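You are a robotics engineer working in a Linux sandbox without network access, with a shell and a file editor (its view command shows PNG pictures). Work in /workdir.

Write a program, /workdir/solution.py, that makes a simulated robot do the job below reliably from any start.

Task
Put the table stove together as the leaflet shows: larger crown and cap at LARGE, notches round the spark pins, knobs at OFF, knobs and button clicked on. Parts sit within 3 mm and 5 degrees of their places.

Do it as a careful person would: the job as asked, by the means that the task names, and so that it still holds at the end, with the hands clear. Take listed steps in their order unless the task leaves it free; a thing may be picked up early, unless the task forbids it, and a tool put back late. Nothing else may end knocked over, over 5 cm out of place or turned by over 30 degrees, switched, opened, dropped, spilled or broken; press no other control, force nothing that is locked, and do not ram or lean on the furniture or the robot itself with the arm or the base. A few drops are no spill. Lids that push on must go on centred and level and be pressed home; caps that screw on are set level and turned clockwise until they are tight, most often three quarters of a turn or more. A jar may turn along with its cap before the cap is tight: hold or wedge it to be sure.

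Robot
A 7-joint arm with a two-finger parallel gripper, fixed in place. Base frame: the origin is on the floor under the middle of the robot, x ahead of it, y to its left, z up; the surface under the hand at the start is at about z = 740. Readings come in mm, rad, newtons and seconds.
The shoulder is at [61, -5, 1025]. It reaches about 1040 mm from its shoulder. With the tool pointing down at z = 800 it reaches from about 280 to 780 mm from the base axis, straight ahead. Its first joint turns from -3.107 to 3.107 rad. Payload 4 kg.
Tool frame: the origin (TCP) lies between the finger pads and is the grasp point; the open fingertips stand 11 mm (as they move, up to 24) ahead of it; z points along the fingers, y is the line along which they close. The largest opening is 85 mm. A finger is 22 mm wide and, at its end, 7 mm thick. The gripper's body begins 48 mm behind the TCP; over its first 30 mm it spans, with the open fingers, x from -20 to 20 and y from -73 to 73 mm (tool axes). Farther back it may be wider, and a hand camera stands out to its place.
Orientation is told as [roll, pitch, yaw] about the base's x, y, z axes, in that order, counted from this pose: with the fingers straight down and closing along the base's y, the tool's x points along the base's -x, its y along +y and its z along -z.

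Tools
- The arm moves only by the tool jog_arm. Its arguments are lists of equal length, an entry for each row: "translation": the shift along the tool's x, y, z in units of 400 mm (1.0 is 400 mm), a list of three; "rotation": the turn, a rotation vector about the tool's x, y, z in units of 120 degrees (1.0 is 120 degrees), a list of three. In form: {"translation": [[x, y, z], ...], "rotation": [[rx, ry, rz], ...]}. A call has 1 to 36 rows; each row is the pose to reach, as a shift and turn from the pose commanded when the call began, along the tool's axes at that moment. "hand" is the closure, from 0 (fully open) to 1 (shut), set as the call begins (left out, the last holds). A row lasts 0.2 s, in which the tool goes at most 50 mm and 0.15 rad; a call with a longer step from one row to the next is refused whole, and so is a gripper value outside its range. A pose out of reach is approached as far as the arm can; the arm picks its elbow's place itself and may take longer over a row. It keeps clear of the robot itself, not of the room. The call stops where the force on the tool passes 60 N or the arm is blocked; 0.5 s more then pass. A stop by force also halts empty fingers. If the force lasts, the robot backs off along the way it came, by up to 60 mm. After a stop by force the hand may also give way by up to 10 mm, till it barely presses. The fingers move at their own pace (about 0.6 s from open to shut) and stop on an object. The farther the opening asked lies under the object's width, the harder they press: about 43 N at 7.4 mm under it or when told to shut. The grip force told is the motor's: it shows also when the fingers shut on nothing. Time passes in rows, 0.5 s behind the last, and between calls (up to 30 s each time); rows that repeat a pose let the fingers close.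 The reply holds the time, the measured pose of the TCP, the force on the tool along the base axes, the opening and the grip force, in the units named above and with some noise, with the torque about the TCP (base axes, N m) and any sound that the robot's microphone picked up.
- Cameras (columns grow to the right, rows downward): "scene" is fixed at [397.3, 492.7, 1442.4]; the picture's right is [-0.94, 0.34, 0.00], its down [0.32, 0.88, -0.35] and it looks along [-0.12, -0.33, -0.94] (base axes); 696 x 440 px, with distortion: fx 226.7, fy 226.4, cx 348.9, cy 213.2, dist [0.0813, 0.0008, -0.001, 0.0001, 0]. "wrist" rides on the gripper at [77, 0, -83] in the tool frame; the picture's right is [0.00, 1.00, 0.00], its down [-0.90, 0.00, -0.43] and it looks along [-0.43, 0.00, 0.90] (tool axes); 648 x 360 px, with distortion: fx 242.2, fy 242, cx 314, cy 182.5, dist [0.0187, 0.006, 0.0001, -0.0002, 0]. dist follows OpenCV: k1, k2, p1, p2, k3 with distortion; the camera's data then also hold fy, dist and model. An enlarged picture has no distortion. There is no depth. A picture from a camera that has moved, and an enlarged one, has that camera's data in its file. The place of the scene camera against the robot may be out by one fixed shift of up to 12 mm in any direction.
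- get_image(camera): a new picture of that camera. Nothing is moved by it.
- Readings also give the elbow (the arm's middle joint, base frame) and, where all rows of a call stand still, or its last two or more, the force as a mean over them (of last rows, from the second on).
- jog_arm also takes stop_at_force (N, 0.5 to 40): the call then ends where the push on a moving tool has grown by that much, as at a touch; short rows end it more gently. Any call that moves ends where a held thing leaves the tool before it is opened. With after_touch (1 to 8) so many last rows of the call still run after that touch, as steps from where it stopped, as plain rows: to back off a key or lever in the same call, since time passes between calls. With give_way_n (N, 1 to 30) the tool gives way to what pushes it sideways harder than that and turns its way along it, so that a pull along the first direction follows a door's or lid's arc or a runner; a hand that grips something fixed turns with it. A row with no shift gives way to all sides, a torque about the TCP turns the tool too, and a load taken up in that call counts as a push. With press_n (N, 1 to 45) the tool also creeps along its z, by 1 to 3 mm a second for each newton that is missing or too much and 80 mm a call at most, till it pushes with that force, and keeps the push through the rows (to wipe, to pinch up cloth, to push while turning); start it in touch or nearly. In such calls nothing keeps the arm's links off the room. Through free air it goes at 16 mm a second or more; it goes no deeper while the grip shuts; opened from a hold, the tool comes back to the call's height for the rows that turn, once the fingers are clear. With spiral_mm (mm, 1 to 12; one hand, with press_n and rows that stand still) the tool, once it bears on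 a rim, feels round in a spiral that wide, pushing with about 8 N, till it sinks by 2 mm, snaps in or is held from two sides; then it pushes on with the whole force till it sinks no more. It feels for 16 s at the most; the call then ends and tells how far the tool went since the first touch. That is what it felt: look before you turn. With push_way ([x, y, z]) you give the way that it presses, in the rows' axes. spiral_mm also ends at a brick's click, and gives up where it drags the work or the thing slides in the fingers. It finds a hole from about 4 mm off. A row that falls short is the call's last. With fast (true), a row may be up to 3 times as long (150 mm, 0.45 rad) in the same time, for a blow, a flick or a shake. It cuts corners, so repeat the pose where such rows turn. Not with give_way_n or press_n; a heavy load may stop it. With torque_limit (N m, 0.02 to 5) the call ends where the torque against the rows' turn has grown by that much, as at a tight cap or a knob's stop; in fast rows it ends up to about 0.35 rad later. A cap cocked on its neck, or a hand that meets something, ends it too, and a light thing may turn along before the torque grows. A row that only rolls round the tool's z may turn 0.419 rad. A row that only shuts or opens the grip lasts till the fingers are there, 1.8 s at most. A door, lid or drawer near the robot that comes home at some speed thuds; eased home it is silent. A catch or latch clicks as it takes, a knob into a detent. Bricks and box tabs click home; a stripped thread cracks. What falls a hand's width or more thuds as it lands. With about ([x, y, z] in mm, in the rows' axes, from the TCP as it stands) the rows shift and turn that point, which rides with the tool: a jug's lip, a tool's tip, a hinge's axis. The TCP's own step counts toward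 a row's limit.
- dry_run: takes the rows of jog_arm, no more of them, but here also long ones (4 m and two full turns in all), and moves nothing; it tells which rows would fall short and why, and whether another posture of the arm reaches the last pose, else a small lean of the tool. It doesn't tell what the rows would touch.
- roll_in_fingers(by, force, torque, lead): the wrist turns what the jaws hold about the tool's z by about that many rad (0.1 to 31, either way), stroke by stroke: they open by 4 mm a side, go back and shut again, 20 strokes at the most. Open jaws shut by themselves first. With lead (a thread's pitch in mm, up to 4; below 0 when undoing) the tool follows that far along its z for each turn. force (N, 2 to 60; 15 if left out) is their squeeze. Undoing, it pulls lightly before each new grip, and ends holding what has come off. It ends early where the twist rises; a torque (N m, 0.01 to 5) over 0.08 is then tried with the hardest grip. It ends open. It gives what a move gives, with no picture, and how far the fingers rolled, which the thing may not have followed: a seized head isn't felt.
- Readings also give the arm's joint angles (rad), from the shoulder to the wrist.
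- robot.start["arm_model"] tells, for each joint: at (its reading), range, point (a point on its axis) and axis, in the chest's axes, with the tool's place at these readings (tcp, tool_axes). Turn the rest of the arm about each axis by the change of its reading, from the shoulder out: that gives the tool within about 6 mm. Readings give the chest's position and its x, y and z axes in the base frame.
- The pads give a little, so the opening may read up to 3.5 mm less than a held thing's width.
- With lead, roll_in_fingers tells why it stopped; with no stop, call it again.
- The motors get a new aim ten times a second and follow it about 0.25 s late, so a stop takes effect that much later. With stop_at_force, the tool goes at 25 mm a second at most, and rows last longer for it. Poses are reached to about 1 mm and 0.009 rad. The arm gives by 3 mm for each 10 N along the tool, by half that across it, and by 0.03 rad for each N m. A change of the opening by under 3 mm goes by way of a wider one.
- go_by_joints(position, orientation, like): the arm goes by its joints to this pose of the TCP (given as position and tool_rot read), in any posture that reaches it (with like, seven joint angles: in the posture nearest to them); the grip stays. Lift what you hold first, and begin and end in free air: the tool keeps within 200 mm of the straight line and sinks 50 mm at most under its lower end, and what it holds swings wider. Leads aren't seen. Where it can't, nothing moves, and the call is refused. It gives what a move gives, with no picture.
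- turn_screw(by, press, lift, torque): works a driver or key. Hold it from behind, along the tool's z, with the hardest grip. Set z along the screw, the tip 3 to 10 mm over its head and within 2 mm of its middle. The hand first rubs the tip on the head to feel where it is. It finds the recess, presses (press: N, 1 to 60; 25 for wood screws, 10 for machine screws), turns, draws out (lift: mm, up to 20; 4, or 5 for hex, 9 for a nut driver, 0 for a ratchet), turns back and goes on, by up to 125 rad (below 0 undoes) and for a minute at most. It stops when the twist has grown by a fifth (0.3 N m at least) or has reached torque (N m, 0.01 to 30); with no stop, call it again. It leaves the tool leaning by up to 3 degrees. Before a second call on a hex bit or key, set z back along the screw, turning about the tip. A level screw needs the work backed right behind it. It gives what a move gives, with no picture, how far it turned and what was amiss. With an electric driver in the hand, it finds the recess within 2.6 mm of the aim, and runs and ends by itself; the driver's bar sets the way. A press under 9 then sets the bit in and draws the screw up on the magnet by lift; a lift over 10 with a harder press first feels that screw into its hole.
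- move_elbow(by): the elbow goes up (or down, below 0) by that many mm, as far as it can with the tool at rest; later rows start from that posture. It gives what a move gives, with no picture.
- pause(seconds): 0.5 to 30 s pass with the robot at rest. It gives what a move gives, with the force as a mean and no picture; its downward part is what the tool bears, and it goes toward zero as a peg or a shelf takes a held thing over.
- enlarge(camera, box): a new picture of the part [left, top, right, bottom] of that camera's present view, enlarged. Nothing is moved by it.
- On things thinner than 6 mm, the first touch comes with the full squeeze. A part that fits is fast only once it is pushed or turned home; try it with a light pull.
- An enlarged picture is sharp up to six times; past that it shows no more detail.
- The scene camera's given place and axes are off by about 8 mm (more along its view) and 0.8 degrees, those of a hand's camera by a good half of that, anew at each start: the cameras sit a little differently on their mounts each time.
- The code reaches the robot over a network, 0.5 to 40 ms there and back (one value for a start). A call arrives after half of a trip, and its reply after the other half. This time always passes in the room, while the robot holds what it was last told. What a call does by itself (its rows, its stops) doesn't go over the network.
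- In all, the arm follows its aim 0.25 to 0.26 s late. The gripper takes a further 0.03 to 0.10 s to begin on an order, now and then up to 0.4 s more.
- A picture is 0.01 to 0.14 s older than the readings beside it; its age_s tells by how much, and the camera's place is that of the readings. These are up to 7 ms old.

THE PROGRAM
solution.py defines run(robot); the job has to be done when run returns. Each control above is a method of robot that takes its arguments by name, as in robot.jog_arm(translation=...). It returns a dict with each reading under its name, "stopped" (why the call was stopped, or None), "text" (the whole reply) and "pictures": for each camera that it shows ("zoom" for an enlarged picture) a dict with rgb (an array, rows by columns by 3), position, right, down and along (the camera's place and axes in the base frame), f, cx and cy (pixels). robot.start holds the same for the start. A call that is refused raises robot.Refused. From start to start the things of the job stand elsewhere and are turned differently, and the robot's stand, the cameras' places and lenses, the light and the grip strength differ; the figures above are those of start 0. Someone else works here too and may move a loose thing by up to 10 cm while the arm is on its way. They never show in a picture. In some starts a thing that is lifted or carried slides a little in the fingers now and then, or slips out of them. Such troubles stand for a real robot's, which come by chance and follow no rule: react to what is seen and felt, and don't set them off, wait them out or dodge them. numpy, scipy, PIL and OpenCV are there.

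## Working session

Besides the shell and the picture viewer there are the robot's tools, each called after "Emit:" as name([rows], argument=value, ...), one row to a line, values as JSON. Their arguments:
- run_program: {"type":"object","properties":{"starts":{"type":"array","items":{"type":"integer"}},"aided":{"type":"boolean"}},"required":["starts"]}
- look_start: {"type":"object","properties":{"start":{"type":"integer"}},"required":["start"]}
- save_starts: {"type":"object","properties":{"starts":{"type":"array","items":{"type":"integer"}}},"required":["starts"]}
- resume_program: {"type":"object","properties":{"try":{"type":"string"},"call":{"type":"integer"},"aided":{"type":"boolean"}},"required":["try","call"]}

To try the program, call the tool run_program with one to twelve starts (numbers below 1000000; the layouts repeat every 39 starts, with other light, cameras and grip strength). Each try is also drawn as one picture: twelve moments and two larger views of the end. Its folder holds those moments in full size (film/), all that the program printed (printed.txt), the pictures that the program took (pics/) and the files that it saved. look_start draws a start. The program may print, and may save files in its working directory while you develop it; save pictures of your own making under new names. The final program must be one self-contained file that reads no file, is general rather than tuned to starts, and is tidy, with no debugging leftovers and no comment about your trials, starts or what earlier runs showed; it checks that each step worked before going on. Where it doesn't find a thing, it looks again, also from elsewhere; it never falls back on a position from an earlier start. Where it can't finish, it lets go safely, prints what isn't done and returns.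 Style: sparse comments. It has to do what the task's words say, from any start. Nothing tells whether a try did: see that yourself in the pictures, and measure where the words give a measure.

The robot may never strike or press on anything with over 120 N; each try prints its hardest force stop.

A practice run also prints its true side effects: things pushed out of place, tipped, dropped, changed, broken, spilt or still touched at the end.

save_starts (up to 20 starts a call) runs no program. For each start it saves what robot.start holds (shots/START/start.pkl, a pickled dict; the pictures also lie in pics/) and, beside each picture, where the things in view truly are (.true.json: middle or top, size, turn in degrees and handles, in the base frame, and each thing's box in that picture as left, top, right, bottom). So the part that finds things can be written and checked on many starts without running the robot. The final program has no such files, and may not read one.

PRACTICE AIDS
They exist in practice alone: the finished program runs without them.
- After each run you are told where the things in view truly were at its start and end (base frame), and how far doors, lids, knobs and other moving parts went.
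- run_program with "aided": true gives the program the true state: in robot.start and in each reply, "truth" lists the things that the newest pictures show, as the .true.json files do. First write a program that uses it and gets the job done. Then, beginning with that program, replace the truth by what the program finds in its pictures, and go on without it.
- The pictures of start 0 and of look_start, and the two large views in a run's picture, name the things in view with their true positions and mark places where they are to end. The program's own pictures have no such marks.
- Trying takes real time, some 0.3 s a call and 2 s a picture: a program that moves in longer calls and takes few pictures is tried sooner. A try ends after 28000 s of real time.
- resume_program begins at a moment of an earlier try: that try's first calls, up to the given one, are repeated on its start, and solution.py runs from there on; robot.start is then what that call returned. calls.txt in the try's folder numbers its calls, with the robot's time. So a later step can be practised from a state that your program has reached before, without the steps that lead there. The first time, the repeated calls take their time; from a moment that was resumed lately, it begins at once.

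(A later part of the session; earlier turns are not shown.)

View /workdir/runs/049_start216/film.png

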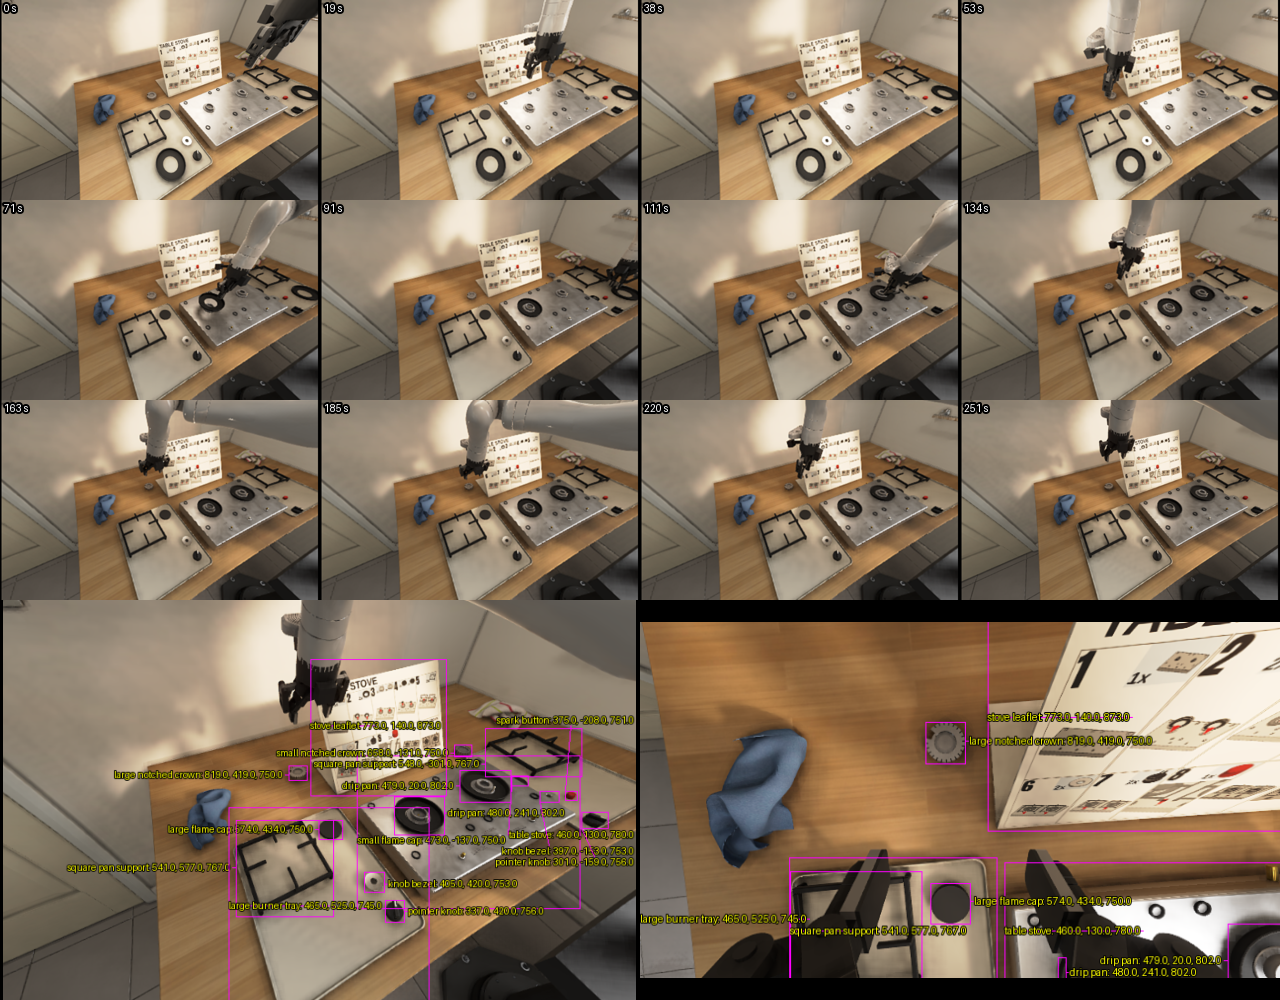

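```bash
cd /workdir && cat src/e_world.py
```

```text
# ---------------------------------------------------------------- the table and what stands on it

TRAY_FLOOR, TRAY_RIM = 3.7, 11.0
TABLE_END = 640.0       # farther to the side of the stove, there may be a wall
TABLE_EDGE = 200.0      # the table surely goes this far in front of a tray's middle
TRAY_EDGE = joined([straight_line((150 * s, -150, 9), (150 * s, 150, 9), (s, 0, 0), 12) for s in (1, -1)]
                   + [straight_line((-125, 175 * s, 9), (125, 175 * s, 9), (0, s, 0), 12) for s in (1, -1)])
LEAFLET_EDGE = joined([straight_line((210 * s, -96, 0), (210 * s, y, z), (s, 0, 0), 10)
                       for s in (1, -1) for y, z in ((38, 265), (50, 0))]
                      + [straight_line((-210, -96, 0), (210, -96, 0), (0, -1, 0), 16)])


def find_sheet(views, frame, edge, around, within):
    """The pose of a pale tray or leaflet, by its edge against the wood. Searches x, y and turn."""
    points, outward, _ = edge
    colours = [cv2.GaussianBlur(np.log(view.rgb + np.float32(12)), (0, 0), 0.8) for view in views]
    best, within = np.array(around, float), np.array(within, float)
    for pace, band in ((7.0, 8.0), (2.0, 3.5), (0.7, 2.0)):
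        paces = np.array([pace, pace, pace / 250])
        ticks = [b + np.arange(-w, w + 1e-6, p) for b, w, p in zip(best, within, paces)]
        places = box(ticks[0], ticks[1], [0])
        scores = np.zeros((len(ticks[2]), len(places)))
        for row, angle in zip(scores, ticks[2]):
            sides = carry(turn(z=angle), np.stack([points + band * outward, points - band * outward]))
            for view, colour in zip(views, colours):
                pixels = view.project(carry(frame, sides[:, None] + places[:, None]))
                brown = view.pick(colour[..., 0] - colour[..., 2], pixels)
                row += (np.clip(brown[0] - brown[1], -0.4, 0.4) * view.sees(pixels).all(0)).sum(1)
        k, i = np.unravel_index(scores.argmax(), scores.shape)
        best, within = np.r_[places[i, :2], ticks[2][k]], 1.5 * paces
    return frame @ shift(*best[:2]) @ turn(z=best[2]) if scores.max() > 4 else None


def seats_on(stove, side):
    """The seats in the leaflet's order; side is that of the large burner."""
    pairs = (('large', side), ('small', -side))

    def at(x, y, z, facing=0.0):
        return stove @ shift(x, y, z) @ turn(z=facing)

    seats = [Part(PAN, at(x * BURNER_X, BURNER_Y, 0)) for _, x in pairs]
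    seats += [Part(CROWNS[size], at(x * BURNER_X, BURNER_Y, 8.3, -math.pi / 2)) for size, x in pairs]
    seats += [Part(CAPS[size], at(x * BURNER_X, BURNER_Y, 24)) for size, x in pairs]
    seats += [Part(SUPPORT, at(x * BURNER_X, BURNER_Y, 0)) for _, x in pairs]
    seats += [Part(BEZEL, at(x * BURNER_X, CONTROL_Y, 0)) for _, x in pairs]
    seats += [Part(KNOB, at(x * BURNER_X, CONTROL_Y, 5, math.pi / 2)) for _, x in pairs]
    return seats + [Part(BUTTON, at(0, CONTROL_Y, 3))]


def turned(poses, turns=ALL_ROUND):
    return [pose @ turn(z=angle) for pose in poses for angle in turns]


def touches(part):
    """Poses of the shut fingers on the middle of the part's top."""
    top = part.top()
    return [top @ Hold(0, (0, 0, 0), facing, tilt, on_pad=(-11 * np.sign(tilt), 0)).tool
            for facing in ALL_ROUND for tilt in TILTS]


class Move:
    """A part's way to one of the goals.

    Planning fills in the hold, the opening around it, and the tool where the part lies and where it goes.
    """

    def __init__(self, part, goals):
        self.part, self.goals = part, goals
        self.cost, self.hold, self.opening, self.source, self.target = math.inf, None, None, None, None


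class World:
    """What is known to stand where, and how the hand gets on among it."""

    def __init__(self, stove, side):
        self.stove, self.table = stove, raised(stove, -STOVE_HEIGHT)
        self.seats = seats_on(stove, side)
        self.trays, self.leaflet = [], None
        self.loose, self.leads, self.filled = [], [], []
        self.perches, self.snags = [], []       # where bezels were kept; tool poses that the arm failed to get to

    def free_seats(self, kind=None):
        return [seat for seat in self.seats if kind in (None, seat.kind) and seat not in self.filled]

    def known(self, kind):
        return [part for part in self.loose if part.kind is kind]

    def misses(self, kind):
        return len(self.known(kind)) < len(self.free_seats(kind))

    def crown_under(self, seat):
        """The seated crown that a cap in this seat hides, if it is a cap's seat."""
        crowns = [other for other in self.filled if isinstance(other.kind, Crown) and other.apart(seat.pose) < 1]
        return crowns[0] if crowns and isinstance(seat.kind, Cap) else None

    def seat_of(self, part):
        """The free seat in which the part lies true, if any."""
        for seat in self.free_seats(part.kind):
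            miss = difference(seat.pose, part.pose)
            askew = part.kind.period and abs(wrap(miss[5], part.kind.period)) > 0.05
            if length(miss[:2]) < 2 and abs(miss[2]) < 2.2 and lean(part.pose) < 0.06 and not askew:
                return seat
        return None

    def on_table(self, place):
        x, y, _ = np.abs(local(self.stove, place) + [0, 10, 0])
        return x > 220 or y > 130

    def screen(self, part):
        """The piece of the stove's plate that may hide some of the part, if that lies low beside it."""
        if not self.on_table(part.middle) or part.top()[2, 3] > self.stove[2, 3] + 7:
            return None
        near = local(self.stove, part.middle) + box((-120, 120), (-120, 120), (0,))
        return carry(self.stove, np.clip(near, (-220, -140, 0), (220, 120, 0)))

    def floor(self, place):
        """The height of the stove's plate, the tray or the table under the place."""
        if not self.on_table(place):
            return self.stove[2, 3]
        on_tray = any(np.all(np.abs(local(tray, place)[:2]) < (150, 175)) for tray in self.trays)
        return self.table[2, 3] + TRAY_FLOOR * on_tray

    def astray(self, part):
        """Whether the part leans, or lies on the stove or on another thing."""
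        height = part.place[2] - self.floor(part.place) - part.kind.perch
        return not self.on_table(part.place) or height > 5 or lean(part.pose) > 0.12

    def allows(self, part, without):
        """Whether the part can lie so: not deep in the table and, if toppled, not in the middle of something."""
        return (part.corners()[:, 2].min() > self.table[2, 3] - 10
                and not (part.toppled and any(block.gap(part.middle) < 0 for block in self.blocks(without))))

    def note(self, part):
        """Takes in a loose part, in place of any of its kind that was known at its place."""
        self.loose = [old for old in self.loose if old.kind is not part.kind or old.apart(part.pose) > 8] + [part]

    def update(self, seen):
        """Takes in the parts of one view. A new one stands for an unseen one of its kind nearby."""
        for part in [part for part in seen if part not in self.loose]:
            same = [old for old in self.known(part.kind) if old not in seen]
            stale = min(same, key=lambda old: old.apart(part.pose), default=None)
            if stale and stale.apart(part.pose) < 130:
                self.loose.remove(stale)
            self.note(part)
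            if part.kind.perch and abs(part.place[2] - self.table[2, 3] - TRAY_FLOOR - part.kind.perch) < 3:
                self.perches.append(shift(*part.place) @ turn(z=heading(self.stove)))

    def unseat(self, seat):
        """Takes the part in the seat for a loose one."""
        self.filled = [other for other in self.filled if other is not seat]
        self.note(Part(seat.kind, seat.pose))

    def forget(self, part):
        self.loose = [other for other in self.loose if other is not part]
        self.leads = [lead for lead in self.leads if lead.kind is not part.kind or lead.apart(part.pose) > 10]

    def blocks(self, without=None):
        stove = self.stove
        blocks = [Block(self.table, 2000, 0, 0), Block(stove @ shift(0, -10), (221, 131), 0, 2),
                  Block(stove @ shift(145, 120), (8, 22), -10), Block(shift(*SHOULDER), 70, 100)]
        blocks += [Block(stove @ shift(side * (TABLE_END + 500)), (500, 2000), 2000, 0) for side in (1, -1)]
        blocks += [Block(stove @ shift(x, CONTROL_Y), 4, 16.5) for x in (-BURNER_X, 0, BURNER_X)]
        for x in (-BURNER_X, BURNER_X):
            burner = stove @ shift(x, BURNER_Y)
            blocks += [Block(burner, 28, 4), Block(burner, 19, 16), Block(burner @ shift(0, -24), 2.5, 26)]
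        for tray in self.trays:
            blocks += [Block(tray, (151, 176), TRAY_RIM, 16, 7), Block(tray, (150, 175), TRAY_FLOOR, 16)]
        blocks += [Block(perch, (12, 20), 0, 0) for perch in self.perches]
        # Till the leaflet has been seen, the hand keeps out of the whole room behind the stove.
        slope, half = (self.table @ shift(0, 260), 330) if self.leaflet is None else (self.leaflet, 216)
        blocks += [Block(slope @ shift(0, y / 2), (half, 102 - y / 2), min(2 * y + 34, 270), 0)
                   for y in range(0, 134, 17)]
        return blocks + [block for part in self.loose + self.filled if part is not without for block in part.blocks()]

    def gaps(self, tools, points, without=None):
        """For each pose, the gaps between its points and each obstacle nearby."""
        points, middle = carry_each(tools, points), np.mean(tools, 0)[:3, 3]
        reach = np.linalg.norm(points[..., :2] - middle[:2], axis=2).max() + 30
        return np.array([block.gap(points).min(1) for block in self.blocks(without)
                         if block.gap(middle * [1, 1, 0]) < reach]).T

    def lifts(self, tools, points):
        """How far each pose has to rise for its points to clear what is near, and loose parts wherever they are."""
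        tallest = max((seat.kind.perch + seat.kind.height for seat in self.free_seats()), default=0)
        blocks = self.blocks() + [Block(self.table, 2000, TRAY_FLOOR + tallest, 0)]
        points = carry_each(tools, points)
        return 15 - np.min([np.where(side < 25, height, math.inf).min(1)
                            for side, height in (block.offsets(points) for block in blocks)], 0)

    def costs(self, tools, width, opening, without):
        """How awkward each of the tool poses is: infinitely, if it is out of reach or meets something."""
        costs = np.full(len(tools), math.inf)
        good = [k for k, tool in enumerate(tools)
                if tool[2, 2] < -0.35 and reachable(tool) and reachable(raised(tool, 50))]
        if good:
            gaps = self.gaps([tools[k] for k in good], hand_points(width, opening), without)
            costs[good] = np.where(gaps < 0.5, math.inf, np.maximum(0, 10 - gaps) ** 2 / 4).sum(1)
        for k in np.flatnonzero(costs < math.inf):
            tool = tools[k]
            costs[k] += abs(posture(tool)[6]) + 12 * (1 + tool[2, 2]) + 40 * max(0, 0.35 - wrist_bend(tool))
            costs[k] += sum(30 + 30 * (tool[:3, 2] @ snag[:3, 2] > 0.98) for snag in self.snags
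                            if length((tool - snag)[:2, 3]) < 20 and abs(tool[:3, 1] @ snag[:3, 1]) > 0.8)
        return costs

    def best_tool(self, poses, hold, opening, without=None):
        """The cost and the pose of the tool that best holds a part at one of the poses."""
        tools = [pose @ hold.tool for pose in poses]
        costs = self.costs(tools, hold.width, opening, without)
        return (costs.min(), tools[costs.argmin()]) if tools else (math.inf, None)

    def plan(self, part, goals):
        """The best move of the part to one of the goals, or None."""
        move, kind = Move(part, goals), part.kind
        sides = turned([part.pose], ALL_ROUND if part.toppled else kind.turns())
        for hold in sorted(kind.righting if part.toppled else kind.holds, key=lambda hold: hold.cost):
            for spare, extra in ((12, 0), (7, 6)):
                cost, opening = hold.cost + extra, hold.width + spare
                if cost < move.cost:
                    here, source = self.best_tool(sides, hold, opening, part)
                    if cost + here < move.cost:
                        ends = [raised(goal, 0 if self.on_table(goal[:3, 3]) else hold.short) for goal in goals]
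                        there, target = self.best_tool(ends, hold.release, opening, part)
                        if cost + here + there < move.cost:
                            move.cost, move.hold, move.opening = cost + here + there, hold, opening
                            move.source, move.target = source, target
        return move if move.hold else None

    def plan_touch(self, part):
        tools = touches(part)
        costs = self.costs([raised(tool, 5) for tool in tools], 0, 0, None)
        if costs.min() == math.inf:
            raise Trouble(f'the fingers cannot get at the {part.kind.name}')
        return tools[costs.argmin()]

    def plan_drag(self, part):
        """A pose of the shut fingers on the part, and a shift after which it can be gripped; or None."""
        spots = self.free_spots(part)
        rim = circle(part.kind.radius + 2, part.corners()[:, 2].min() + 4, 72) + part.middle * [1, 1, 0]
        tools = touches(part)
        costs = self.costs(tools, 0, 0, part)
        for distance in (20, 35, 60, 100):
            options = []
            for way in (shift(*point) for point in circle(distance, 0, 12)):
                moved = Part(part.kind, way @ part.pose)
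                path = [shift(*way[:3, 3] * t) for t in np.arange(10, distance + 1, 5) / distance]
                room = self.gaps(path, rim, part).min()
                if room > 0 and all(local(tray, moved.middle)[1] > -TABLE_EDGE for tray in self.trays):
                    both = costs + self.costs([way @ tool for tool in tools], 0, 0, part)
                    move = self.plan(moved, spots) if both.min() < math.inf else None
                    if move:
                        options.append((move.cost + both.min(), tools[both.argmin()], way))
            if options:
                return min(options, key=lambda option: option[0])[1:]
        return None

    def free_spots(self, part):
        """Level poses on the trays, well within reach, with the most room around them."""
        places = np.array([carry(tray, box(range(-120, 121, 15), range(-150, 151, 15), [TRAY_FLOOR]))
                           for tray in self.trays]).reshape(-1, 3)
        radii = np.linalg.norm((places - SHOULDER)[:, :2], axis=1)
        room = np.min([block.gap(places - [0, 0, 1]) for block in self.blocks(part)
                       if block.pose[2, 3] + block.top > self.table[2, 3] + TRAY_FLOOR + 1], 0)
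        spots = []
        for k in np.argsort(-room):
            if (330 < radii[k] < 640 and room[k] > 0.75 * part.kind.radius + 10
                    and all(length(places[k] - spot[:3, 3]) > 90 for spot in spots)):
                spots.append(shift(*places[k]))
        return turned(spots[:6 if part.toppled else 1])
```

```bash
cd /workdir && cat src/f_job.py
```

```text
# ---------------------------------------------------------------- finding things

TABLE_HEIGHT = 740.0
CRUISE = 66.0           # height over the stove's plate that clears everything on it
SURE, LIKELY = 0.58, 0.4    # scores of a fit in an enlarged picture


class Scout:
    """Moves about over the table and keeps the world up to date."""
    STOVE_VIEWS = ((0, 40, 0, 0.1), (-130, 20, 1.57, 0), (-100, 20, 1.57, 0.6), (-110, 50, 0, -0.3),
                   (110, 50, 0, 0.45), (100, 20, -1.57, 0.6), (130, 20, -1.57, 0))
    TABLE_VIEWS = ((420, 130), (400, -120), (0, -170), (-400, -120), (-420, 130))
    STRAY_VIEWS = ((110, 20), (240, 20), (220, -140), (-110, 20), (-240, 20), (-220, -140))

    def __init__(self, arm):
        self.arm, self.eye = arm, Eye(arm)
        self.world = None

    def find_stove(self):
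        """Finds the stove, calibrates the camera on it and returns the views."""
        for distance, bearing in itertools.product((380, 460), (0.45, 0.0, 0.9, -0.5)):
            middle = SHOULDER * [1, 1, 0] + carry(turn(z=bearing), [470, 0, TABLE_HEIGHT + STOVE_HEIGHT])
            self.arm.settle(next(self.eye.viewpoints(middle, distance)))
            stove = stove_from_rings(ring_places(self.eye.picture(), middle))[0]
            if stove is None:
                continue
            views, back = [], heading(stove) + math.pi / 2
            for x, y, facing, slant in self.STOVE_VIEWS:
                tool = next(self.eye.viewpoints(carry(stove, [x, y, 0]), 280, back + facing, slant), None)
                if tool is not None:
                    self.arm.sweep([tool])
                    views.append(self.eye.picture())
            found = calibrate(views, stove)
            if found:
                self.eye.mount, stove = found
                self.world = World(stove, large_side(views, stove))
                return views
        raise Stuck('the stove was not found')

    def get_bearings(self):
        """Finds the stove, the trays, the leaflet and the parts; looks from elsewhere if something is missing."""
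        stove_views, views = self.find_stove(), []
        world = self.world
        for aside in (0.0, 0.8, -0.8):
            for x, y in self.TABLE_VIEWS:
                self.look_at(carry(world.table, [x, y, 0]), 350, aside=aside)
                views.append(self.eye.picture())
                self.scan(views[-1])
            trays = [find_sheet(views, world.table, TRAY_EDGE, (x, 0, 0), (63, 84, 0.112)) for x in (-400, 400)]
            world.trays = [tray for tray in trays if tray is not None]
            world.leaflet = find_sheet(stove_views + views, world.table, LEAFLET_EDGE, (0, 320, 0), (140, 98, 0.196))
            if len(world.trays) == len(trays) and world.leaflet is not None and not any(map(world.misses, KINDS)):
                return

    def high_way(self, goal, points):
        """Poses over everything; if need be, nearer to the stove's middle, away from leaflet and walls."""
        stove = self.world.stove

        def aloft(tool):
            return raised(tool, max(0, stove[2, 3] + CRUISE - carry(tool, points)[:, 2].min()))

        def drawn_in(tool, side, back):
            x, y, _ = local(stove, tool[:3, 3])
            return shift(*stove[:3, :2] @ [np.clip(x, -side, side) - x, min(y, back) - y]) @ tool

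        def room(goals):
            rows = [row for row in self.arm.route(goals) if row[2, 3] > min(up[2, 3], down[2, 3]) - 1]
            return min(15, self.world.gaps(rows, points).min())

        up, down = aloft(self.arm.aim), aloft(goal)
        ways = [[up, down]]
        if room(ways[0]) < 15:
            ways += [[up, drawn_in(up, side, back), drawn_in(down, side, back), down]
                     for side in (math.inf, 250, 100) for back in (math.inf, 20)]
        return max(ways, key=room)

    def low_way(self, goal, points):
        """Poses just over what is passed, from which a load cannot fall far; None where something tall is near."""
        tools = np.array([self.arm.aim] + self.arm.route([goal], pace=10))
        lifts = self.world.lifts(tools, points)
        lifts[[0, -1]] = np.maximum(lifts[[0, -1]], 0)
        along = np.r_[0, np.linalg.norm(np.diff(tools[:, :2, 3], axis=0), axis=1).cumsum()]
        heights = (tools[:, 2, 3] + lifts - np.abs(along - along[:, None])).max(1)      # ramps of 45 degrees
        way = [within_reach(raised(tool, height - tool[2, 3])) for tool, height in zip(tools, heights)]
        bottoms = carry_each(way, points)[..., 2].min(1)
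        clear = self.world.gaps(way, points).min() > 15
        return way if clear and bottoms.max() < self.world.stove[2, 3] + CRUISE + 15 else None

    def travel(self, goal, cargo=None):
        points, way = hand_points(self.arm.opening, self.arm.opening), None
        if cargo is not None:
            points = np.r_[points, cargo]
            way = self.low_way(goal, points)
        try:
            for leg in (way[:1], way, [goal]) if way else (self.high_way(goal, points) + [goal],):
                self.arm.sweep(leg)
        except Trouble:
            if 'left the tool' not in str(self.arm.stopped):
                self.world.snags.append(goal)
            raise

    def untwist(self):
        """Brings the empty arm back into its usual posture, high over the stove."""
        arm = self.arm
        home = next(self.eye.viewpoints(carry(self.world.stove, [0, -40, 0]), 380))
        arm.line(within_reach(raised(arm.aim, max(0, home[2, 3] - arm.aim[2, 3]))))
        arm.follow(arm.route([home]))
        arm.settle(home)

    def look_at(self, target, distance, slant=0.0, aside=0.0):
        if self.arm.twisted():
            self.untwist()
        hand = hand_points(self.arm.opening, self.arm.opening)
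        for extra, more in itertools.product((0, 60), (0, 0.6, -0.6, 1.2, -1.2)):
            for tool in self.eye.viewpoints(target, distance + extra, azimuth(target) + aside + more, slant):
                if self.world.gaps([tool], hand).min() > 25:
                    self.travel(tool)
                    return
        raise Trouble('there is no room to look')

    def close_up(self, part, margin=10.0):
        view, screen = self.eye.picture(part.corners(), margin), self.world.screen(part)
        if screen is not None:
            view.hide(screen)
        return view

    def examine(self, part):
        """What an enlarged picture shows of this kind at the part's place."""
        views = [self.close_up(part)]
        fit = part.kind.recognise(views, part.pose)
        return Part(part.kind, fit.pose, fit.score, views)

    def study(self, part):
        """The stray part that pictures from three sides show near this one, or None."""
        kind, views = part.kind, []
        for slant, aside in ((0, 0), (-0.45, 1.1), (-0.45, -1.1)):
            self.look_at(part.place, 200 + kind.radius, slant, aside)
            views.append(self.close_up(part, 25))
        fit = kind.recognise_stray(views, part.pose)
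        found = Part(kind, fit.pose, fit.score, views)
        least = 0.55 if found.toppled else kind.plain + 0.15
        if isinstance(kind, Cap) and any(found.apart(seat.pose) < 10 for seat in self.world.free_seats(kind)):
            least -= 0.15       # it shows poorly over the black drip pan
        return found if fit.score > least and self.world.allows(found, part) else None

    def scan(self, view):
        """Takes in the parts that the view shows lying level on the table."""
        world = self.world
        middle = np.r_[view.eye[:2], world.table[2, 3] + 2.5]
        hints = [hint for kind in KINDS if world.free_seats(kind) for hint in kind.hints(view, middle, 300)
                 if world.on_table(hint.place)]
        seen = []
        for hint in sorted(hints, key=lambda hint: -hint.score):
            known = [part for part in world.known(hint.kind) if part.apart(hint.pose) < 8]
            if known:
                seen += known
            elif not any(part.apart(hint.pose) < 0.6 * part.kind.radius for part in seen if part.kind is not SUPPORT):
                found = self.examine(hint)
                if found.score > SURE:
                    seen.append(found)
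                elif found.score > LIKELY:
                    world.leads.append(found)
        world.update(seen)

    def find_stray(self, kind, view, place):
        """Takes in and returns a part of this kind near the place, however it lies."""
        world = self.world
        others = [part for part in world.loose + world.filled if part.kind is kind]
        known = others + [part for part in world.loose if part.kind is not SUPPORT]
        hints = [seat for seat in world.free_seats(kind) if length((seat.place - place)[:2]) < 150]
        middle = np.r_[place[:2], world.table[2, 3] + 3]
        for hint in sorted(kind.stray_hints(view, middle, 220), key=lambda hint: -hint.score):
            height = hint.corners()[:, 2].min() - world.floor(hint.middle)
            if (-12 < height < (30 if world.on_table(hint.middle) else 50)
                    and not any(view.covers(part.middle, hint.middle, 0.4 * kind.radius) for part in known)
                    and all(length(other.middle - hint.middle) > 15 for other in hints)):
                hints.append(hint)
        fits = [kind.recognise_stray([self.close_up(hint, 25)], hint.pose) for hint in hints[:8]]
        leads = [Part(kind, fit.pose, fit.score) for fit in fits if fit.score > kind.plain]
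        for lead in sorted(leads, key=lambda lead: 0.2 * lead.toppled - lead.score)[:4]:
            found = self.study(lead)
            if found and all(part.apart(found.pose) > 5 for part in others):
                world.note(found)
                return found
        return None

    def search(self, kind, place, aside=0.0):
        """Takes in what lies around the place; if one of this kind is still missing, returns any stray one."""
        self.look_at(np.r_[place[:2], self.world.floor(place)], 310, aside=aside)
        view = self.eye.picture()
        self.scan(view)
        return self.find_stray(kind, view, place) if self.world.misses(kind) else None

    def sight(self, part):
        """The part as a fresh, close look shows it, or None if it is no longer there."""
        world = self.world
        if world.astray(part):
            found = self.study(part)
        else:
            self.look_at(part.place, 200 + part.kind.radius)
            found = self.examine(part)
            if found.score < SURE:
                found = self.study(found) if found.score > LIKELY else None
        world.forget(part)
        if found:
            world.note(found)
        return found

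    def locate(self, seat):
        """A loose part for the seat, just seen. One that lies on the stove is in the way, and comes first."""
        world, kind = self.world, seat.kind
        places = [carry(world.table, [x, y, 0]) for x, y in self.TABLE_VIEWS + self.STRAY_VIEWS]
        places = sorted(places + [seat.place], key=lambda place: length((place - seat.place)[:2]))
        searches = itertools.product((0.0, 0.8, -0.8), places)
        for _ in range(3 * len(places)):
            parts = world.known(kind) or [lead for lead in world.leads if lead.kind is kind]
            if parts:
                part = min(parts, key=lambda part: (world.on_table(part.place), part.apart(seat.pose)))
                found = self.sight(part) or self.search(kind, part.place)
                world.forget(part)
            else:
                aside, place = next(searches)
                found = self.search(kind, place, aside)
            if found:
                return found
        raise Stuck(f'no {kind.name} was found')
```

```bash
cd /workdir && cat src/g_fit.py
```

```text
# ---------------------------------------------------------------- handling

HOVER = 34.0
SQUEEZE = 13.0          # an opening this far under a part's width gives the hardest grip
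ATTEMPTS = 16


class Load:
    """A part in the fingers: its pose in the tool frame, and that pose as the camera saw it."""

    def __init__(self, move, in_tool):
        self.move, self.kind, self.shape, self.width = move, move.part.kind, move.part.shape, move.hold.width
        self.axes = np.linalg.inv(move.hold.tool @ in_tool) @ move.hold.axes
        self.goal = move.target @ np.linalg.inv(move.source) @ move.part.pose
        self.in_tool, self.seen, self.swell = in_tool, in_tool, None

    @property
    def tool(self):
        return np.linalg.inv(self.in_tool)

    def corners(self):
        return carry(self.in_tool, self.shape.corners)

    def bulk(self):
        """Points all over a box around the load."""
        half = np.abs(self.shape.corners[:, :2]).max()
        ticks = np.linspace(-half, half, 2 + int(half / 12))
        return carry(self.in_tool, box(ticks, ticks, (0, self.kind.height)))

    def fit(self, view, guess, slack, search):
        fit = Fit(self.shape, view.tool @ guess, [view], slack, search, self.swell, self.axes)
        fit.in_tool = np.linalg.inv(view.tool) @ fit.pose
        return fit

    def refit(self, view, lifted=True):
        """The part's pose after it may have slid down, turned or swung between the pads."""
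        sway, swing, spin = self.kind.sway, self.kind.swing, 0.05 * bool(self.kind.period)
        fits = [self.fit(view, self.seen, [3, 0.3, 3, sway, angle, spin], 4) for angle in (0, swing)]
        fits.append(self.fit(view, self.seen, [1, 0.3, 1, 0.01, 0, spin / 2], 1.5))
        if lifted and max(fit.score for fit in fits) < 0.5:
            fits += [self.fit(view, np.linalg.inv(view.tool) @ raised(view.tool @ self.seen, -drop),
                              [4, 0.3, 4, sway, 2 * swing, spin], 7) for drop in (0, 5, 10)]
        return plainest([fit for fit in fits if fit.sight >= 0.6 * fits[2].sight])


class Fitter:
    """Takes the parts one by one and seats them."""

    def __init__(self, robot):
        self.arm = Arm(robot)
        self.scout = Scout(self.arm)
        self.eye = self.scout.eye
        self.load = None
        self.shaken = set()     # filled seats near which something has gone wrong

    @property
    def world(self):
        return self.scout.world

    def rise(self, height):
        self.arm.line(within_reach(raised(self.arm.aim, height)), pace=15)

    def holding(self):
        return self.load is not None and self.arm.opening > self.load.width - 3

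    def check_grip(self):
        if not self.holding():
            raise Trouble(f'the {self.load.kind.name} slipped out of the fingers')

    def clicked(self):
        return [sound for sound in self.arm.sounds if sound in ('snap', 'pop')][-1:] == ['snap']

    def view_load(self, load):
        return self.eye.picture(carry(self.arm.pose, load.corners()), 6)

    def snag(self, move, reason):
        """The trouble at a part, which is to be gripped otherwise the next time."""
        self.world.snags.append(move.source)
        return Trouble(f'the {move.part.kind.name} {reason}')

    def measure(self, part):
        """Measures the part from one more place, as level if it is nearly so; returns whether it is still there."""
        kind, view = part.kind, self.scout.close_up(part)
        spin = 0.05 * bool(kind.period)
        free = Fit(part.shape, part.pose, [*part.views, view], [2, 2, 4, 0.05, 0.05, spin], 2.5)
        fits = [free if part.toppled else Fit(kind.shape, free.pose, [view], [1, 1, 0, 0, 0, spin], 1.5)]
        for rest in {self.world.floor(part.place) + perch for perch in (0, kind.perch)}:
            if abs(free.pose[2, 3] - rest) < 3 and not part.toppled:
                level = shift(*Part(kind, free.pose).middle[:2], rest) @ turn(z=heading(free.pose))
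                rank = 0 if lean(free.pose) < 2.5 / kind.radius else len(fits)
                fits.insert(rank, Fit(kind.shape, level, [view], [2, 2, 0.2, 0, 0, spin], 2))
        fit = plainest(fits, 0.15)
        if fit.score >= kind.plain:
            part.pose = fit.pose
        return fit.score >= kind.plain

    def approach(self, move):
        """Goes over the part and returns the move, planned anew if the part lies otherwise than it seemed."""
        part = move.part
        for _ in range(3):
            seemed = part.pose
            self.arm.grip(move.opening)
            self.scout.travel(raised(move.source, 50))
            if not self.measure(part):
                raise self.snag(move, 'is not where it was seen')
            if extent(difference(seemed, part.pose)) < 4.5:
                move.source = part.pose @ np.linalg.inv(seemed) @ move.source
                return move
            move = self.world.plan(part, move.goals)
            if move is None:
                break
        raise Trouble(f'the {part.kind.name} does not lie as it seemed')

    def pick(self, move):
        move = self.approach(move)
        arm, part, kind = self.arm, move.part, move.part.kind
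        arm.line(raised(move.source, 45), rest=1)
        arm.line(move.source, pace=5, stop_at_force=4)
        if arm.pose[2, 3] > move.source[2, 3] + 2.5:
            raise self.snag(move, 'has something in the way')
        arm.grip(move.hold.width - SQUEEZE)
        load = Load(move, np.linalg.inv(arm.pose) @ part.pose)
        view = self.view_load(load)
        fit = load.fit(view, load.in_tool, [0.5, 2, 0.3, kind.sway, 0.005, 0.05 * bool(kind.period)], 3)
        if abs(arm.opening - load.width) > 2.5 or fit.score < 0.15:
            arm.grip(move.opening)
            raise self.snag(move, 'is not between the fingers')
        load.in_tool, load.seen, load.swell = fit.in_tool, fit.in_tool, fit.swell
        load.seen = load.refit(view, lifted=False).in_tool
        self.load = load
        self.world.forget(part)

    def check_load(self):
        """Measures the load anew. It has slid if it is neither as it looked nor as it was taken."""
        self.check_grip()
        load = self.load
        fit = load.refit(self.view_load(load))
        change = min((difference(before, fit.in_tool) for before in (load.seen, load.in_tool)), key=extent)
        if fit.score > 0.35 and extent(change) > 1:
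            load.in_tool, load.seen = load.in_tool @ step(change), fit.in_tool

    def bring(self, goal):
        """Carries the load over the goal and lowers it till it touches."""
        arm, load = self.arm, self.load
        self.rise(30)
        self.check_grip()
        self.scout.travel(raised(goal @ load.tool, HOVER), load.bulk())
        self.check_load()
        tool = goal @ load.tool
        arm.line(raised(tool, HOVER - 4), rest=1)
        arm.line(raised(tool, min(0, load.move.hold.short - 2.5)), pace=3, stop_at_force=6)
        self.check_grip()

    def work_home(self, goal):
        """Presses and rubs the load into its seat; returns whether it got there."""
        arm, load = self.arm, self.load

        def proud():
            return (arm.pose @ load.in_tool)[2, 3] - goal[2, 3]

        if proud() > 1.5:
            self.check_load()
        if 1.5 < proud() < 4:
            arm.press(8)
        if 2.2 < proud() < 12 and not isinstance(load.kind, Cap):     # rubbing a cap would turn its crown
            arm.press(12, rows=4, spiral_mm=3)
        if load.kind.clicks and proud() < 4:
            for force in (14, 22, 32):
                arm.press(force)
                if self.clicked():
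                    break
        arm.ease_off()
        askew = difference(goal, arm.pose @ load.in_tool)[5]
        if isinstance(load.kind, Crown) and abs(askew) > 0.02:        # rubbing may turn the hand
            arm.line(arm.aim @ load.in_tool @ turn(z=-askew) @ load.tool, rest=1, stop_at_force=6)
        return proud() < 3 and (self.clicked() or not load.kind.clicks)

    def let_go(self):
        self.arm.grip(self.load.move.opening)
        self.load = None
        self.rise(45)

    def touch(self, tool, depth):
        """Lowers the shut fingers to the pose and that much farther; returns whether they met something."""
        self.arm.grip(0)
        self.scout.travel(raised(tool, 25))
        return not self.arm.line(raised(tool, -depth), pace=3, stop_at_force=3)

    def looks_seated(self, seat):
        kind, view = seat.kind, self.eye.picture(seat.corners())
        slack = [1.5, 1.5, *((0, 0, 0) if kind.felt else (3, 0.04, 0.04)), 0.1 * bool(kind.period)]
        fits = (Fit(face, seat.pose, [view], slack, 3) for face in kind.faces())
        return any(fit.score > kind.plain and kind.tone(view, fit.pose) >= 0.8 * kind.contrast
                   and length(fit.change[:2]) < 2.8 and fit.change[2] < 2.5 and abs(fit.change[5]) < 0.06
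                   and lean(kind.turned_as_seen(view, fit.pose)) < TOPPLED for fit in fits)

    def feels_seated(self, seat):
        """Whether the part's top is at the right height, for a kind that has to be felt."""
        if not seat.kind.felt:
            return True
        tool = self.world.plan_touch(seat)
        self.touch(tool, 2)
        self.arm.press(4, rows=4)
        proud = self.arm.pose[2, 3] - tool[2, 3]
        self.rise(30)
        return abs(proud) < 1.5

    def is_seated(self, seat):
        return self.looks_seated(seat) and self.feels_seated(seat)

    def put_down(self, goal):
        self.bring(goal)
        self.world.note(Part(self.load.kind, self.arm.pose @ self.load.in_tool))
        self.let_go()

    def set_aside(self):
        """Puts the load down where there is room, or else where it came from."""
        world, load = self.world, self.load
        spots = world.free_spots(Part(load.kind, self.arm.pose @ load.in_tool))
        cost, tool = world.best_tool([raised(spot, 2) for spot in spots], load, load.move.opening)
        self.put_down((tool if cost < math.inf else load.move.source) @ load.in_tool)

    def make_way(self, part, most):
        """Moves the part to a free spot if that costs less than most; returns whether it did."""
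        move = self.world.plan(part, self.world.free_spots(part))
        if move is None or move.cost >= most:
            return False
        self.pick(move)
        self.put_down(self.load.goal)
        return True

    def drag(self, part):
        """Draws the part along under the shut fingers to where it can be gripped."""
        self.world.forget(part)
        found = self.world.plan_drag(part)
        self.world.note(part)
        if found is None:
            raise Trouble(f'the {part.kind.name} cannot be gripped where it lies')
        tool, way = found
        if not self.touch(tool, 0.7 * part.kind.height):
            raise Trouble(f'the {part.kind.name} has moved')
        self.arm.press(5, rows=15, way=way[:3, 3])
        part.pose = way @ part.pose
        self.rise(30)

    def free(self, part):
        """Moves one of the neighbours that may keep the fingers from the part, or else the part."""
        others = [other for other in self.world.loose if other is not part
                  and part.apart(other.pose) < part.kind.radius + other.kind.radius + 25]
        for other in sorted(others, key=lambda other: part.apart(other.pose) - other.kind.radius):
            other = self.scout.sight(other)
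            if other is None or self.make_way(other, math.inf):
                return
        self.drag(part)

    def reopen(self, crown, cap):
        """Has a crown that may have been turned seen to anew, once the cap is off it."""
        if cap.apart(crown.pose) > 1.5 * cap.kind.radius:
            self.shaken.remove(crown)
            self.world.unseat(crown)
        elif not self.make_way(cap, math.inf):
            self.free(cap)

    def fill(self, seat):
        """Seats a part, or does what has to be done before it can be."""
        world, kind = self.world, seat.kind
        part = self.scout.locate(seat)
        if world.crown_under(seat) in self.shaken:
            self.reopen(world.crown_under(seat), part)
            return
        home = world.seat_of(part)
        if home and not kind.clicks and self.feels_seated(home):
            world.forget(part)
            world.filled.append(home)
            return
        move = None if part.toppled else world.plan(part, turned([seat.pose], kind.turns()))
        cost = move.cost if move else math.inf
        if cost > 45 and self.make_way(part, cost - 25):
            return
        if move is None:
            self.free(part)
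            return
        self.pick(move)
        goal = self.load.goal
        for _ in range(3):
            self.arm.sounds.clear()
            self.bring(goal)
            if self.work_home(goal):
                break
        else:
            raise Trouble(f'the {kind.name} does not go home')
        self.let_go()
        if not self.is_seated(seat) or kind.clicks and not self.clicked():
            world.unseat(seat)
            raise Trouble(f'the {kind.name} does not sit right')
        world.filled.append(seat)

    def recover(self, kind):
        """Frees the hand after a trouble, and looks at what has changed under it."""
        place, load = self.arm.pose[:3, 3], self.load
        self.shaken.update(seat for seat in self.world.filled if seat.apart(self.arm.pose) < 150)
        if self.holding():
            self.set_aside()
            if not self.world.filled:
                self.scout.get_bearings()       # the bare stove may have been moved
        self.load = None
        self.rise(20)
        self.scout.search(load.kind if load else kind, place)
        if load and self.world.misses(load.kind):
            self.scout.search(load.kind, load.move.part.place)

    def fill_next(self):
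        """Keeps at it till one more seat is filled."""
        done, troubled = len(self.world.filled), False
        kind = self.world.free_seats()[0].kind
        for _ in range(ATTEMPTS):
            try:
                if troubled:
                    self.recover(kind)
                troubled = False
                self.fill(self.world.free_seats()[0])
            except Trouble as trouble:
                print(f'Trying again: {trouble}.')
                troubled = True
            if len(self.world.filled) > done:
                return
        raise Stuck(f'the {kind.name} could not be seated')

    def assemble(self):
        while self.world.free_seats():
            self.fill_next()

    def inspect(self):
        """Looks once more at the parts that lie on top, and notes the seats that are not right."""
        for seat in list(self.world.filled):
            if not seat.kind.covered:
                self.scout.look_at(seat.place, 200 + seat.kind.radius)
                if not self.is_seated(seat):
                    self.world.unseat(seat)

    def step_back(self):
        self.scout.look_at(self.world.stove[:3, 3], 350)

    def work(self):
        for stage in (self.scout.get_bearings, self.assemble, self.inspect, self.assemble, self.step_back):
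            try:
                stage()
            except Trouble as trouble:
                print(f'Trying again: {trouble}.')
                self.rise(50)
                stage()

    def withdraw(self):
        """Puts down what is held and lifts the hand clear."""
        if self.holding():
            try:
                self.set_aside()
            except (Trouble, self.arm.robot.Refused):
                self.arm.line(raised(self.arm.aim, -200), pace=5, stop_at_force=5)
                self.let_go()
        self.rise(100)


def run(robot):
    fitter = Fitter(robot)
    try:
        fitter.work()
        print('The stove is put together.')
    except Exception as reason:     # whatever it was, the hand has to end empty and clear
        fitter.withdraw()
        left = [seat.kind.name for seat in fitter.world.free_seats()] if fitter.world else ['all parts']
        print(f'Stopped: {reason}. Not in place: {", ".join(left) or "nothing"}.')
```

```bash
cd /workdir && cat src/a_arm.py
```

```text
"""Puts the table stove together: drip pans, crowns, caps, pan supports, bezels, knobs, button.

Lengths are in mm and angles in rad. A pose is a 4 x 4 matrix in the base frame. A part's frame
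lies in the middle of its underside; the stove's lies on its top plate, with y toward the back.
"""
import itertools
import math

import cv2
import numpy as np
from scipy.optimize import least_squares
from scipy.spatial.transform import Rotation


class Trouble(Exception):
    """A step did not go as planned, and may be tried again."""


class Stuck(Exception):
    """The job cannot go on."""


# ---------------------------------------------------------------- geometry

def wrap(angle, period=2 * math.pi):
    return (angle + period / 2) % period - period / 2


def length(vector):
    return float(np.linalg.norm(vector))


def shift(x=0.0, y=0.0, z=0.0):
    pose = np.eye(4)
    pose[:3, 3] = x, y, z
    return pose


def turn(x=0.0, y=0.0, z=0.0):
    pose = np.eye(4)
    pose[:3, :3] = cv2.Rodrigues(np.array([x, y, z], float))[0]
    return pose


def step(six):
    return shift(*six[:3]) @ turn(*six[3:6])


def difference(a, b):
    """Shift and rotation vector that lead from pose a to pose b, in a's axes."""
    d = np.linalg.inv(a) @ b
    return np.r_[d[:3, 3], Rotation.from_matrix(d[:3, :3]).as_rotvec()]


def extent(change):
    """How far a shift and turn moves the rim of a part."""
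    return length(change * [1, 1, 1, 40, 40, 40])


def carry(pose, points):
    return np.asarray(points, float) @ pose[:3, :3].T + pose[:3, 3]


def carry_each(poses, points):
    poses = np.asarray(poses)
    return points @ poses[:, :3, :3].transpose(0, 2, 1) + poses[:, None, :3, 3]


def local(pose, points):
    return (np.asarray(points, float) - pose[:3, 3]) @ pose[:3, :3]


def heading(pose):
    return math.atan2(pose[1, 0], pose[0, 0])


def lean(pose):
    return math.acos(np.clip(pose[2, 2], -1, 1))


def raised(pose, height):
    return shift(z=height) @ pose


def circle(radius, z, count=48):
    angles = np.arange(count) * 2 * math.pi / count
    return np.c_[radius * np.cos(angles), radius * np.sin(angles), np.full(count, float(z))]


def box(xs, ys, zs):
    return np.array(list(itertools.product(xs, ys, zs)), float)


class Block:
    """An upright obstacle with rounded corners, hollow if it has a wall."""

    def __init__(self, pose, half, top, rounding=None, wall=None):
        self.pose, self.half, self.top, self.wall = pose, np.broadcast_to(half, 2), top, wall
        self.rounding = min(self.half) if rounding is None else rounding

    def offsets(self, points):
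        """How far the points are beside it, and how high over it."""
        points = local(self.pose, points)
        x, y = (np.abs(points[..., k]) - self.half[k] + self.rounding for k in (0, 1))
        side = np.hypot(np.maximum(x, 0), np.maximum(y, 0)) + np.minimum(np.maximum(x, y), 0) - self.rounding
        if self.wall:
            side = np.maximum(side, -side - self.wall)
        return side, points[..., 2] - self.top

    def gap(self, points):
        """How far the points are from it. Heights are known better, and so count more."""
        side, height = self.offsets(points)
        return np.maximum(side, 2.5 * height)


# ---------------------------------------------------------------- arm

SHOULDER = np.array([60.0, 0.0, 1024.8])
UPPER_ARM, FOREARM, HAND = 420.8, 314.3, 309.6
NEAREST, FARTHEST = 253.0, 724.0
DOWN = turn(x=math.pi)
CAMERA = np.array([77.0, 0.0, -83.0])
FULL_OPENING = 85.0


def fingertip(opening):
    """How far the fingertips stand ahead of the TCP."""
    return math.sqrt(57.15 ** 2 - (opening / 2 - 4.9) ** 2) - 32.04


def hand_points(width, opening):
    """Points on the hand's surface in the tool frame, open around a thing of that width."""
    y, z = opening / 2, fingertip(width)
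    side = np.r_[box(np.linspace(-11, 11, 5), (y, y + 3.5, y + 7), (z,)),
                 box((-11, 11), (y, y + 7), z - np.array([5, 10, 17, 25, 38])),
                 box((-8, -4, 0, 4, 8), (y + 14,), (z - 5,)), box((-8, 8), (y + 10,), (z - 3,)),
                 box((-8, 8), (y + 14,), (z - 20, z - 38)),
                 box((-20, 0, 20), (y, y + 16, y + 32), (z - 42,)), box((-20, 20), (0, 37, 73), (-60,)),
                 box((60, 100), (0, 20), (-65, -115)), box((-65,), (0, 20), (-85, -130)), box((80,), (25,), (-160,))]
    return np.concatenate([side, side * [1, -1, 1]] + [circle(48, z, 8) for z in (-75, -150, -230, -310)])


def wrist_of(tool):
    return tool[:3, 3] - HAND * tool[:3, 2] - SHOULDER


def azimuth(point):
    return math.atan2(point[1] - SHOULDER[1], point[0] - SHOULDER[0])


def posture(tool):
    """Joint angles with the elbow up."""
    wrist = wrist_of(tool)
    span = length(wrist)
    swing = math.atan2(wrist[1], wrist[0])
    bend = math.acos(np.clip((span ** 2 - UPPER_ARM ** 2 - FOREARM ** 2) / (2 * UPPER_ARM * FOREARM), -1, 1))
    lift = math.acos(wrist[2] / span) - math.atan2(FOREARM * math.sin(bend), UPPER_ARM + FOREARM * math.cos(bend))
    m = turn(y=-lift - bend) @ turn(z=-swing) @ tool @ turn(z=math.pi)
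    return np.array([swing, lift, 0.0, bend, -math.atan2(m[1, 2], m[0, 2]),
                     math.acos(np.clip(m[2, 2], -1, 1)), -math.atan2(m[2, 1], -m[2, 0])])


def reach_at(height):
    """How near and how far out the wrist may be at that height over the shoulder.

    The upper arm keeps leaning forward: past the upright, the shoulder would wind itself up.
    """
    elbow = UPPER_ARM * np.array([math.sin(0.13), math.cos(0.13)])
    near = max(math.sqrt(max(NEAREST ** 2 - height ** 2, 0)),
               elbow[0] + math.sqrt(max(FOREARM ** 2 - (elbow[1] - height) ** 2, 0)))
    return near, math.sqrt(max(FARTHEST ** 2 - height ** 2, 0))


def wrist_bend(tool):
    """How far the hand is bent down from the forearm. Near 0 the wrist may flip over."""
    q = posture(tool)
    return q[5] * math.cos(q[4])


def reachable(tool, bend=0.17):
    wrist = wrist_of(tool)
    near, far = reach_at(wrist[2])
    if not near <= length(wrist[:2]) <= far:
        return False
    q = posture(tool)
    return wrist_bend(tool) > bend and abs(q[4]) < 1.3 and q[5] < 1.97 and abs(q[6]) < 2.65


def within_reach(tool):
    """The pose, moved toward or away from the robot as far as the reach and the wrist demand."""
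    wrist = wrist_of(tool)
    near, far = reach_at(wrist[2])
    radius = length(wrist[:2])
    way = 1 if wrist_bend(tool) < 1 else -1
    for allowed in np.clip(np.clip(radius, near - 5, far + 5) + way * np.arange(0, 100, 3), near - 5, far + 5):
        moved = shift(*wrist[:2] * (allowed / radius - 1)) @ tool
        if wrist_bend(moved) > 0.15 and posture(moved)[5] < 1.99:
            break
    return moved


def spin_and_tilt(tool):
    """The tool's turn about the vertical, counted from outward, and its tilt in its own axes."""
    axis = np.cross([0, 0, -1], tool[:3, 2])
    tilt = axis / max(length(axis), 1e-9) * math.acos(np.clip(-tool[2, 2], -1, 1))
    plumb = turn(*-tilt) @ tool
    return wrap(heading(plumb) - azimuth(tool[:3, 3])), tilt @ plumb[:3, :3]


class Arm:
    """Moves the tool to poses in the base frame.

    Rows count from the commanded pose, which no reading tells and which the arm meets only to
    about a millimetre, so it is tracked here with a Kalman filter.
    """
    GIVE = np.array([0.15, 0.15, 0.3])      # mm for each newton along the tool's axes
    SCATTER = np.diag([0.6 ** 2] * 3 + [0.002 ** 2] * 3)

    def __init__(self, robot):
        self.robot = robot
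        self.sounds = []
        self.read(robot.start)
        self.forget()

    def read(self, reply):
        self.pose = shift(*reply['position'])
        self.pose[:3, :3] = Rotation.from_euler('xyz', reply['tool_rot']).as_matrix() @ np.diag([-1, 1, -1])
        self.joints, self.elbow = np.array(reply['joint angles']), np.array(reply['elbow'])
        self.opening = reply['opening']
        self.force = np.array(reply['contact_force'])
        self.stopped = reply.get('stopped')
        self.short = 'out of reach' in reply['text']
        self.sounds += str(reply.get('heard', '')).replace(',', ' ').split()

    def twisted(self):
        """Whether the arm has left the posture for which the moves are planned."""
        across = np.cross([0, 0, 1], wrist_of(self.pose))
        return (self.short or self.joints[1] < -0.1 or self.joints[5] < 0
                or abs((self.elbow - SHOULDER) @ across) > 200 * length(across))

    def forget(self):
        self.aim, self.doubt = self.pose.copy(), self.SCATTER.copy()

    def track(self, aim):
        way = aim[:3, 3] - self.aim[:3, 3]
        moved = np.abs(difference(self.aim, aim)).max() > 1e-6
        self.aim = aim
        if not moved or length(self.force) > 8:
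            return
        spread = np.eye(6)
        spread[:3, 3:] = np.cross(way, np.eye(3))
        self.doubt = spread @ self.doubt @ spread.T + self.SCATTER * (0.01 + length(way) / 1000)
        gain = self.doubt @ np.linalg.inv(self.doubt + self.SCATTER)
        error = difference(aim, self.pose).reshape(2, 3) @ aim[:3, :3].T
        change = gain @ error.ravel()
        self.aim = aim @ step((change.reshape(2, 3) @ aim[:3, :3]).ravel())
        self.doubt = self.doubt - gain @ self.doubt

    def follow(self, poses, **options):
        """Runs through the poses; returns whether the last one was reached."""
        while poses:
            rows = np.array([difference(self.aim, pose) for pose in poses[:36]])
            rows /= [400] * 3 + [math.radians(120)] * 3
            count = max(1, np.cumprod(np.abs(rows).max(1) < 0.99).sum())
            self.read(self.robot.jog_arm(translation=rows[:count, :3].tolist(),
                                         rotation=rows[:count, 3:].tolist(), **options))
            if self.stopped or self.short or 'press_n' in options:
                self.forget()
                return False
            self.track(poses[count - 1])
            poses = poses[count:]
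        return True

    def line(self, goal, pace=35.0, rest=0, **options):
        way = difference(self.aim, goal)
        count = max(1, math.ceil(length(way[:3]) / pace), math.ceil(length(way[3:]) / 0.12))
        poses = [self.aim @ step(way * k / count) for k in range(1, count + 1)]
        return self.follow(poses + poses[-1:] * rest, **options)

    def route(self, goals, pace=36.0):
        """Poses on a way through the goals that never turns the wrist through its stop."""
        poses, start = [], self.aim
        spin, tilt = spin_and_tilt(start)
        spin = self.joints[6] + wrap(spin - self.joints[6])
        for goal in goals:
            goal_spin, goal_tilt = spin_and_tilt(goal)
            span = length((goal - start)[:3, 3]) + 300 * (abs(goal_spin - spin) + length(goal_tilt - tilt))
            for t in np.linspace(0, 1, 2 + int(span / 4)):
                point = start[:3, 3] * (1 - t) + goal[:3, 3] * t
                facing = azimuth(point) + spin * (1 - t) + goal_spin * t
                poses.append(within_reach(shift(*point) @ turn(z=facing) @ DOWN
                                          @ turn(*tilt * (1 - t) + goal_tilt * t)))
            start, spin, tilt = goal, goal_spin, goal_tilt
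        rows = [self.aim]
        for pose, following in zip(poses, poses[1:]):
            way = difference(rows[-1], following)
            if max(length(way[:3]), 300 * length(way[3:])) > pace:
                rows.append(pose)
        return rows[1:] + poses[-1:]

    def sweep(self, goals):
        """Goes through free air by way of the goals."""
        rows = self.route(goals)
        if not self.follow(rows + rows[-1:]):
            raise Trouble(f'the arm was stopped on its way: {self.stopped or "out of reach"}')
        if length(self.force) > 15:
            raise Trouble('the hand has met something')

    def press(self, force, rows=8, way=np.zeros(3), **options):
        """Pushes straight down, and goes the way meanwhile."""
        self.follow([shift(*way * k / rows) @ self.aim for k in range(1, rows + 1)],
                    press_n=force, push_way=(-self.aim[2, :3]).tolist(), **options)

    def ease_off(self):
        """Takes back most of a push: as far as the arm has given way to it, so that nothing is lifted."""
        if self.force[2] > 6:
            self.line(self.aim @ shift(*0.85 * self.GIVE * (self.force @ self.aim[:3, :3])), rest=1)
            self.forget()

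    def settle(self, goal):
        """Goes to the goal by the joints, into the posture with the elbow up."""
        angles = Rotation.from_matrix(goal[:3, :3] @ np.diag([-1, 1, -1])).as_euler('xyz')
        try:
            self.read(self.robot.go_by_joints(position=goal[:3, 3].tolist(), orientation=angles.tolist(),
                                              like=posture(goal).tolist()))
        except self.robot.Refused as refusal:
            raise Trouble(f'the arm finds no way: {refusal}') from refusal
        self.forget()

    def grip(self, opening):
        self.follow([self.aim] * 4, hand=float(np.clip(1 - opening / FULL_OPENING, 0, 1)))
```

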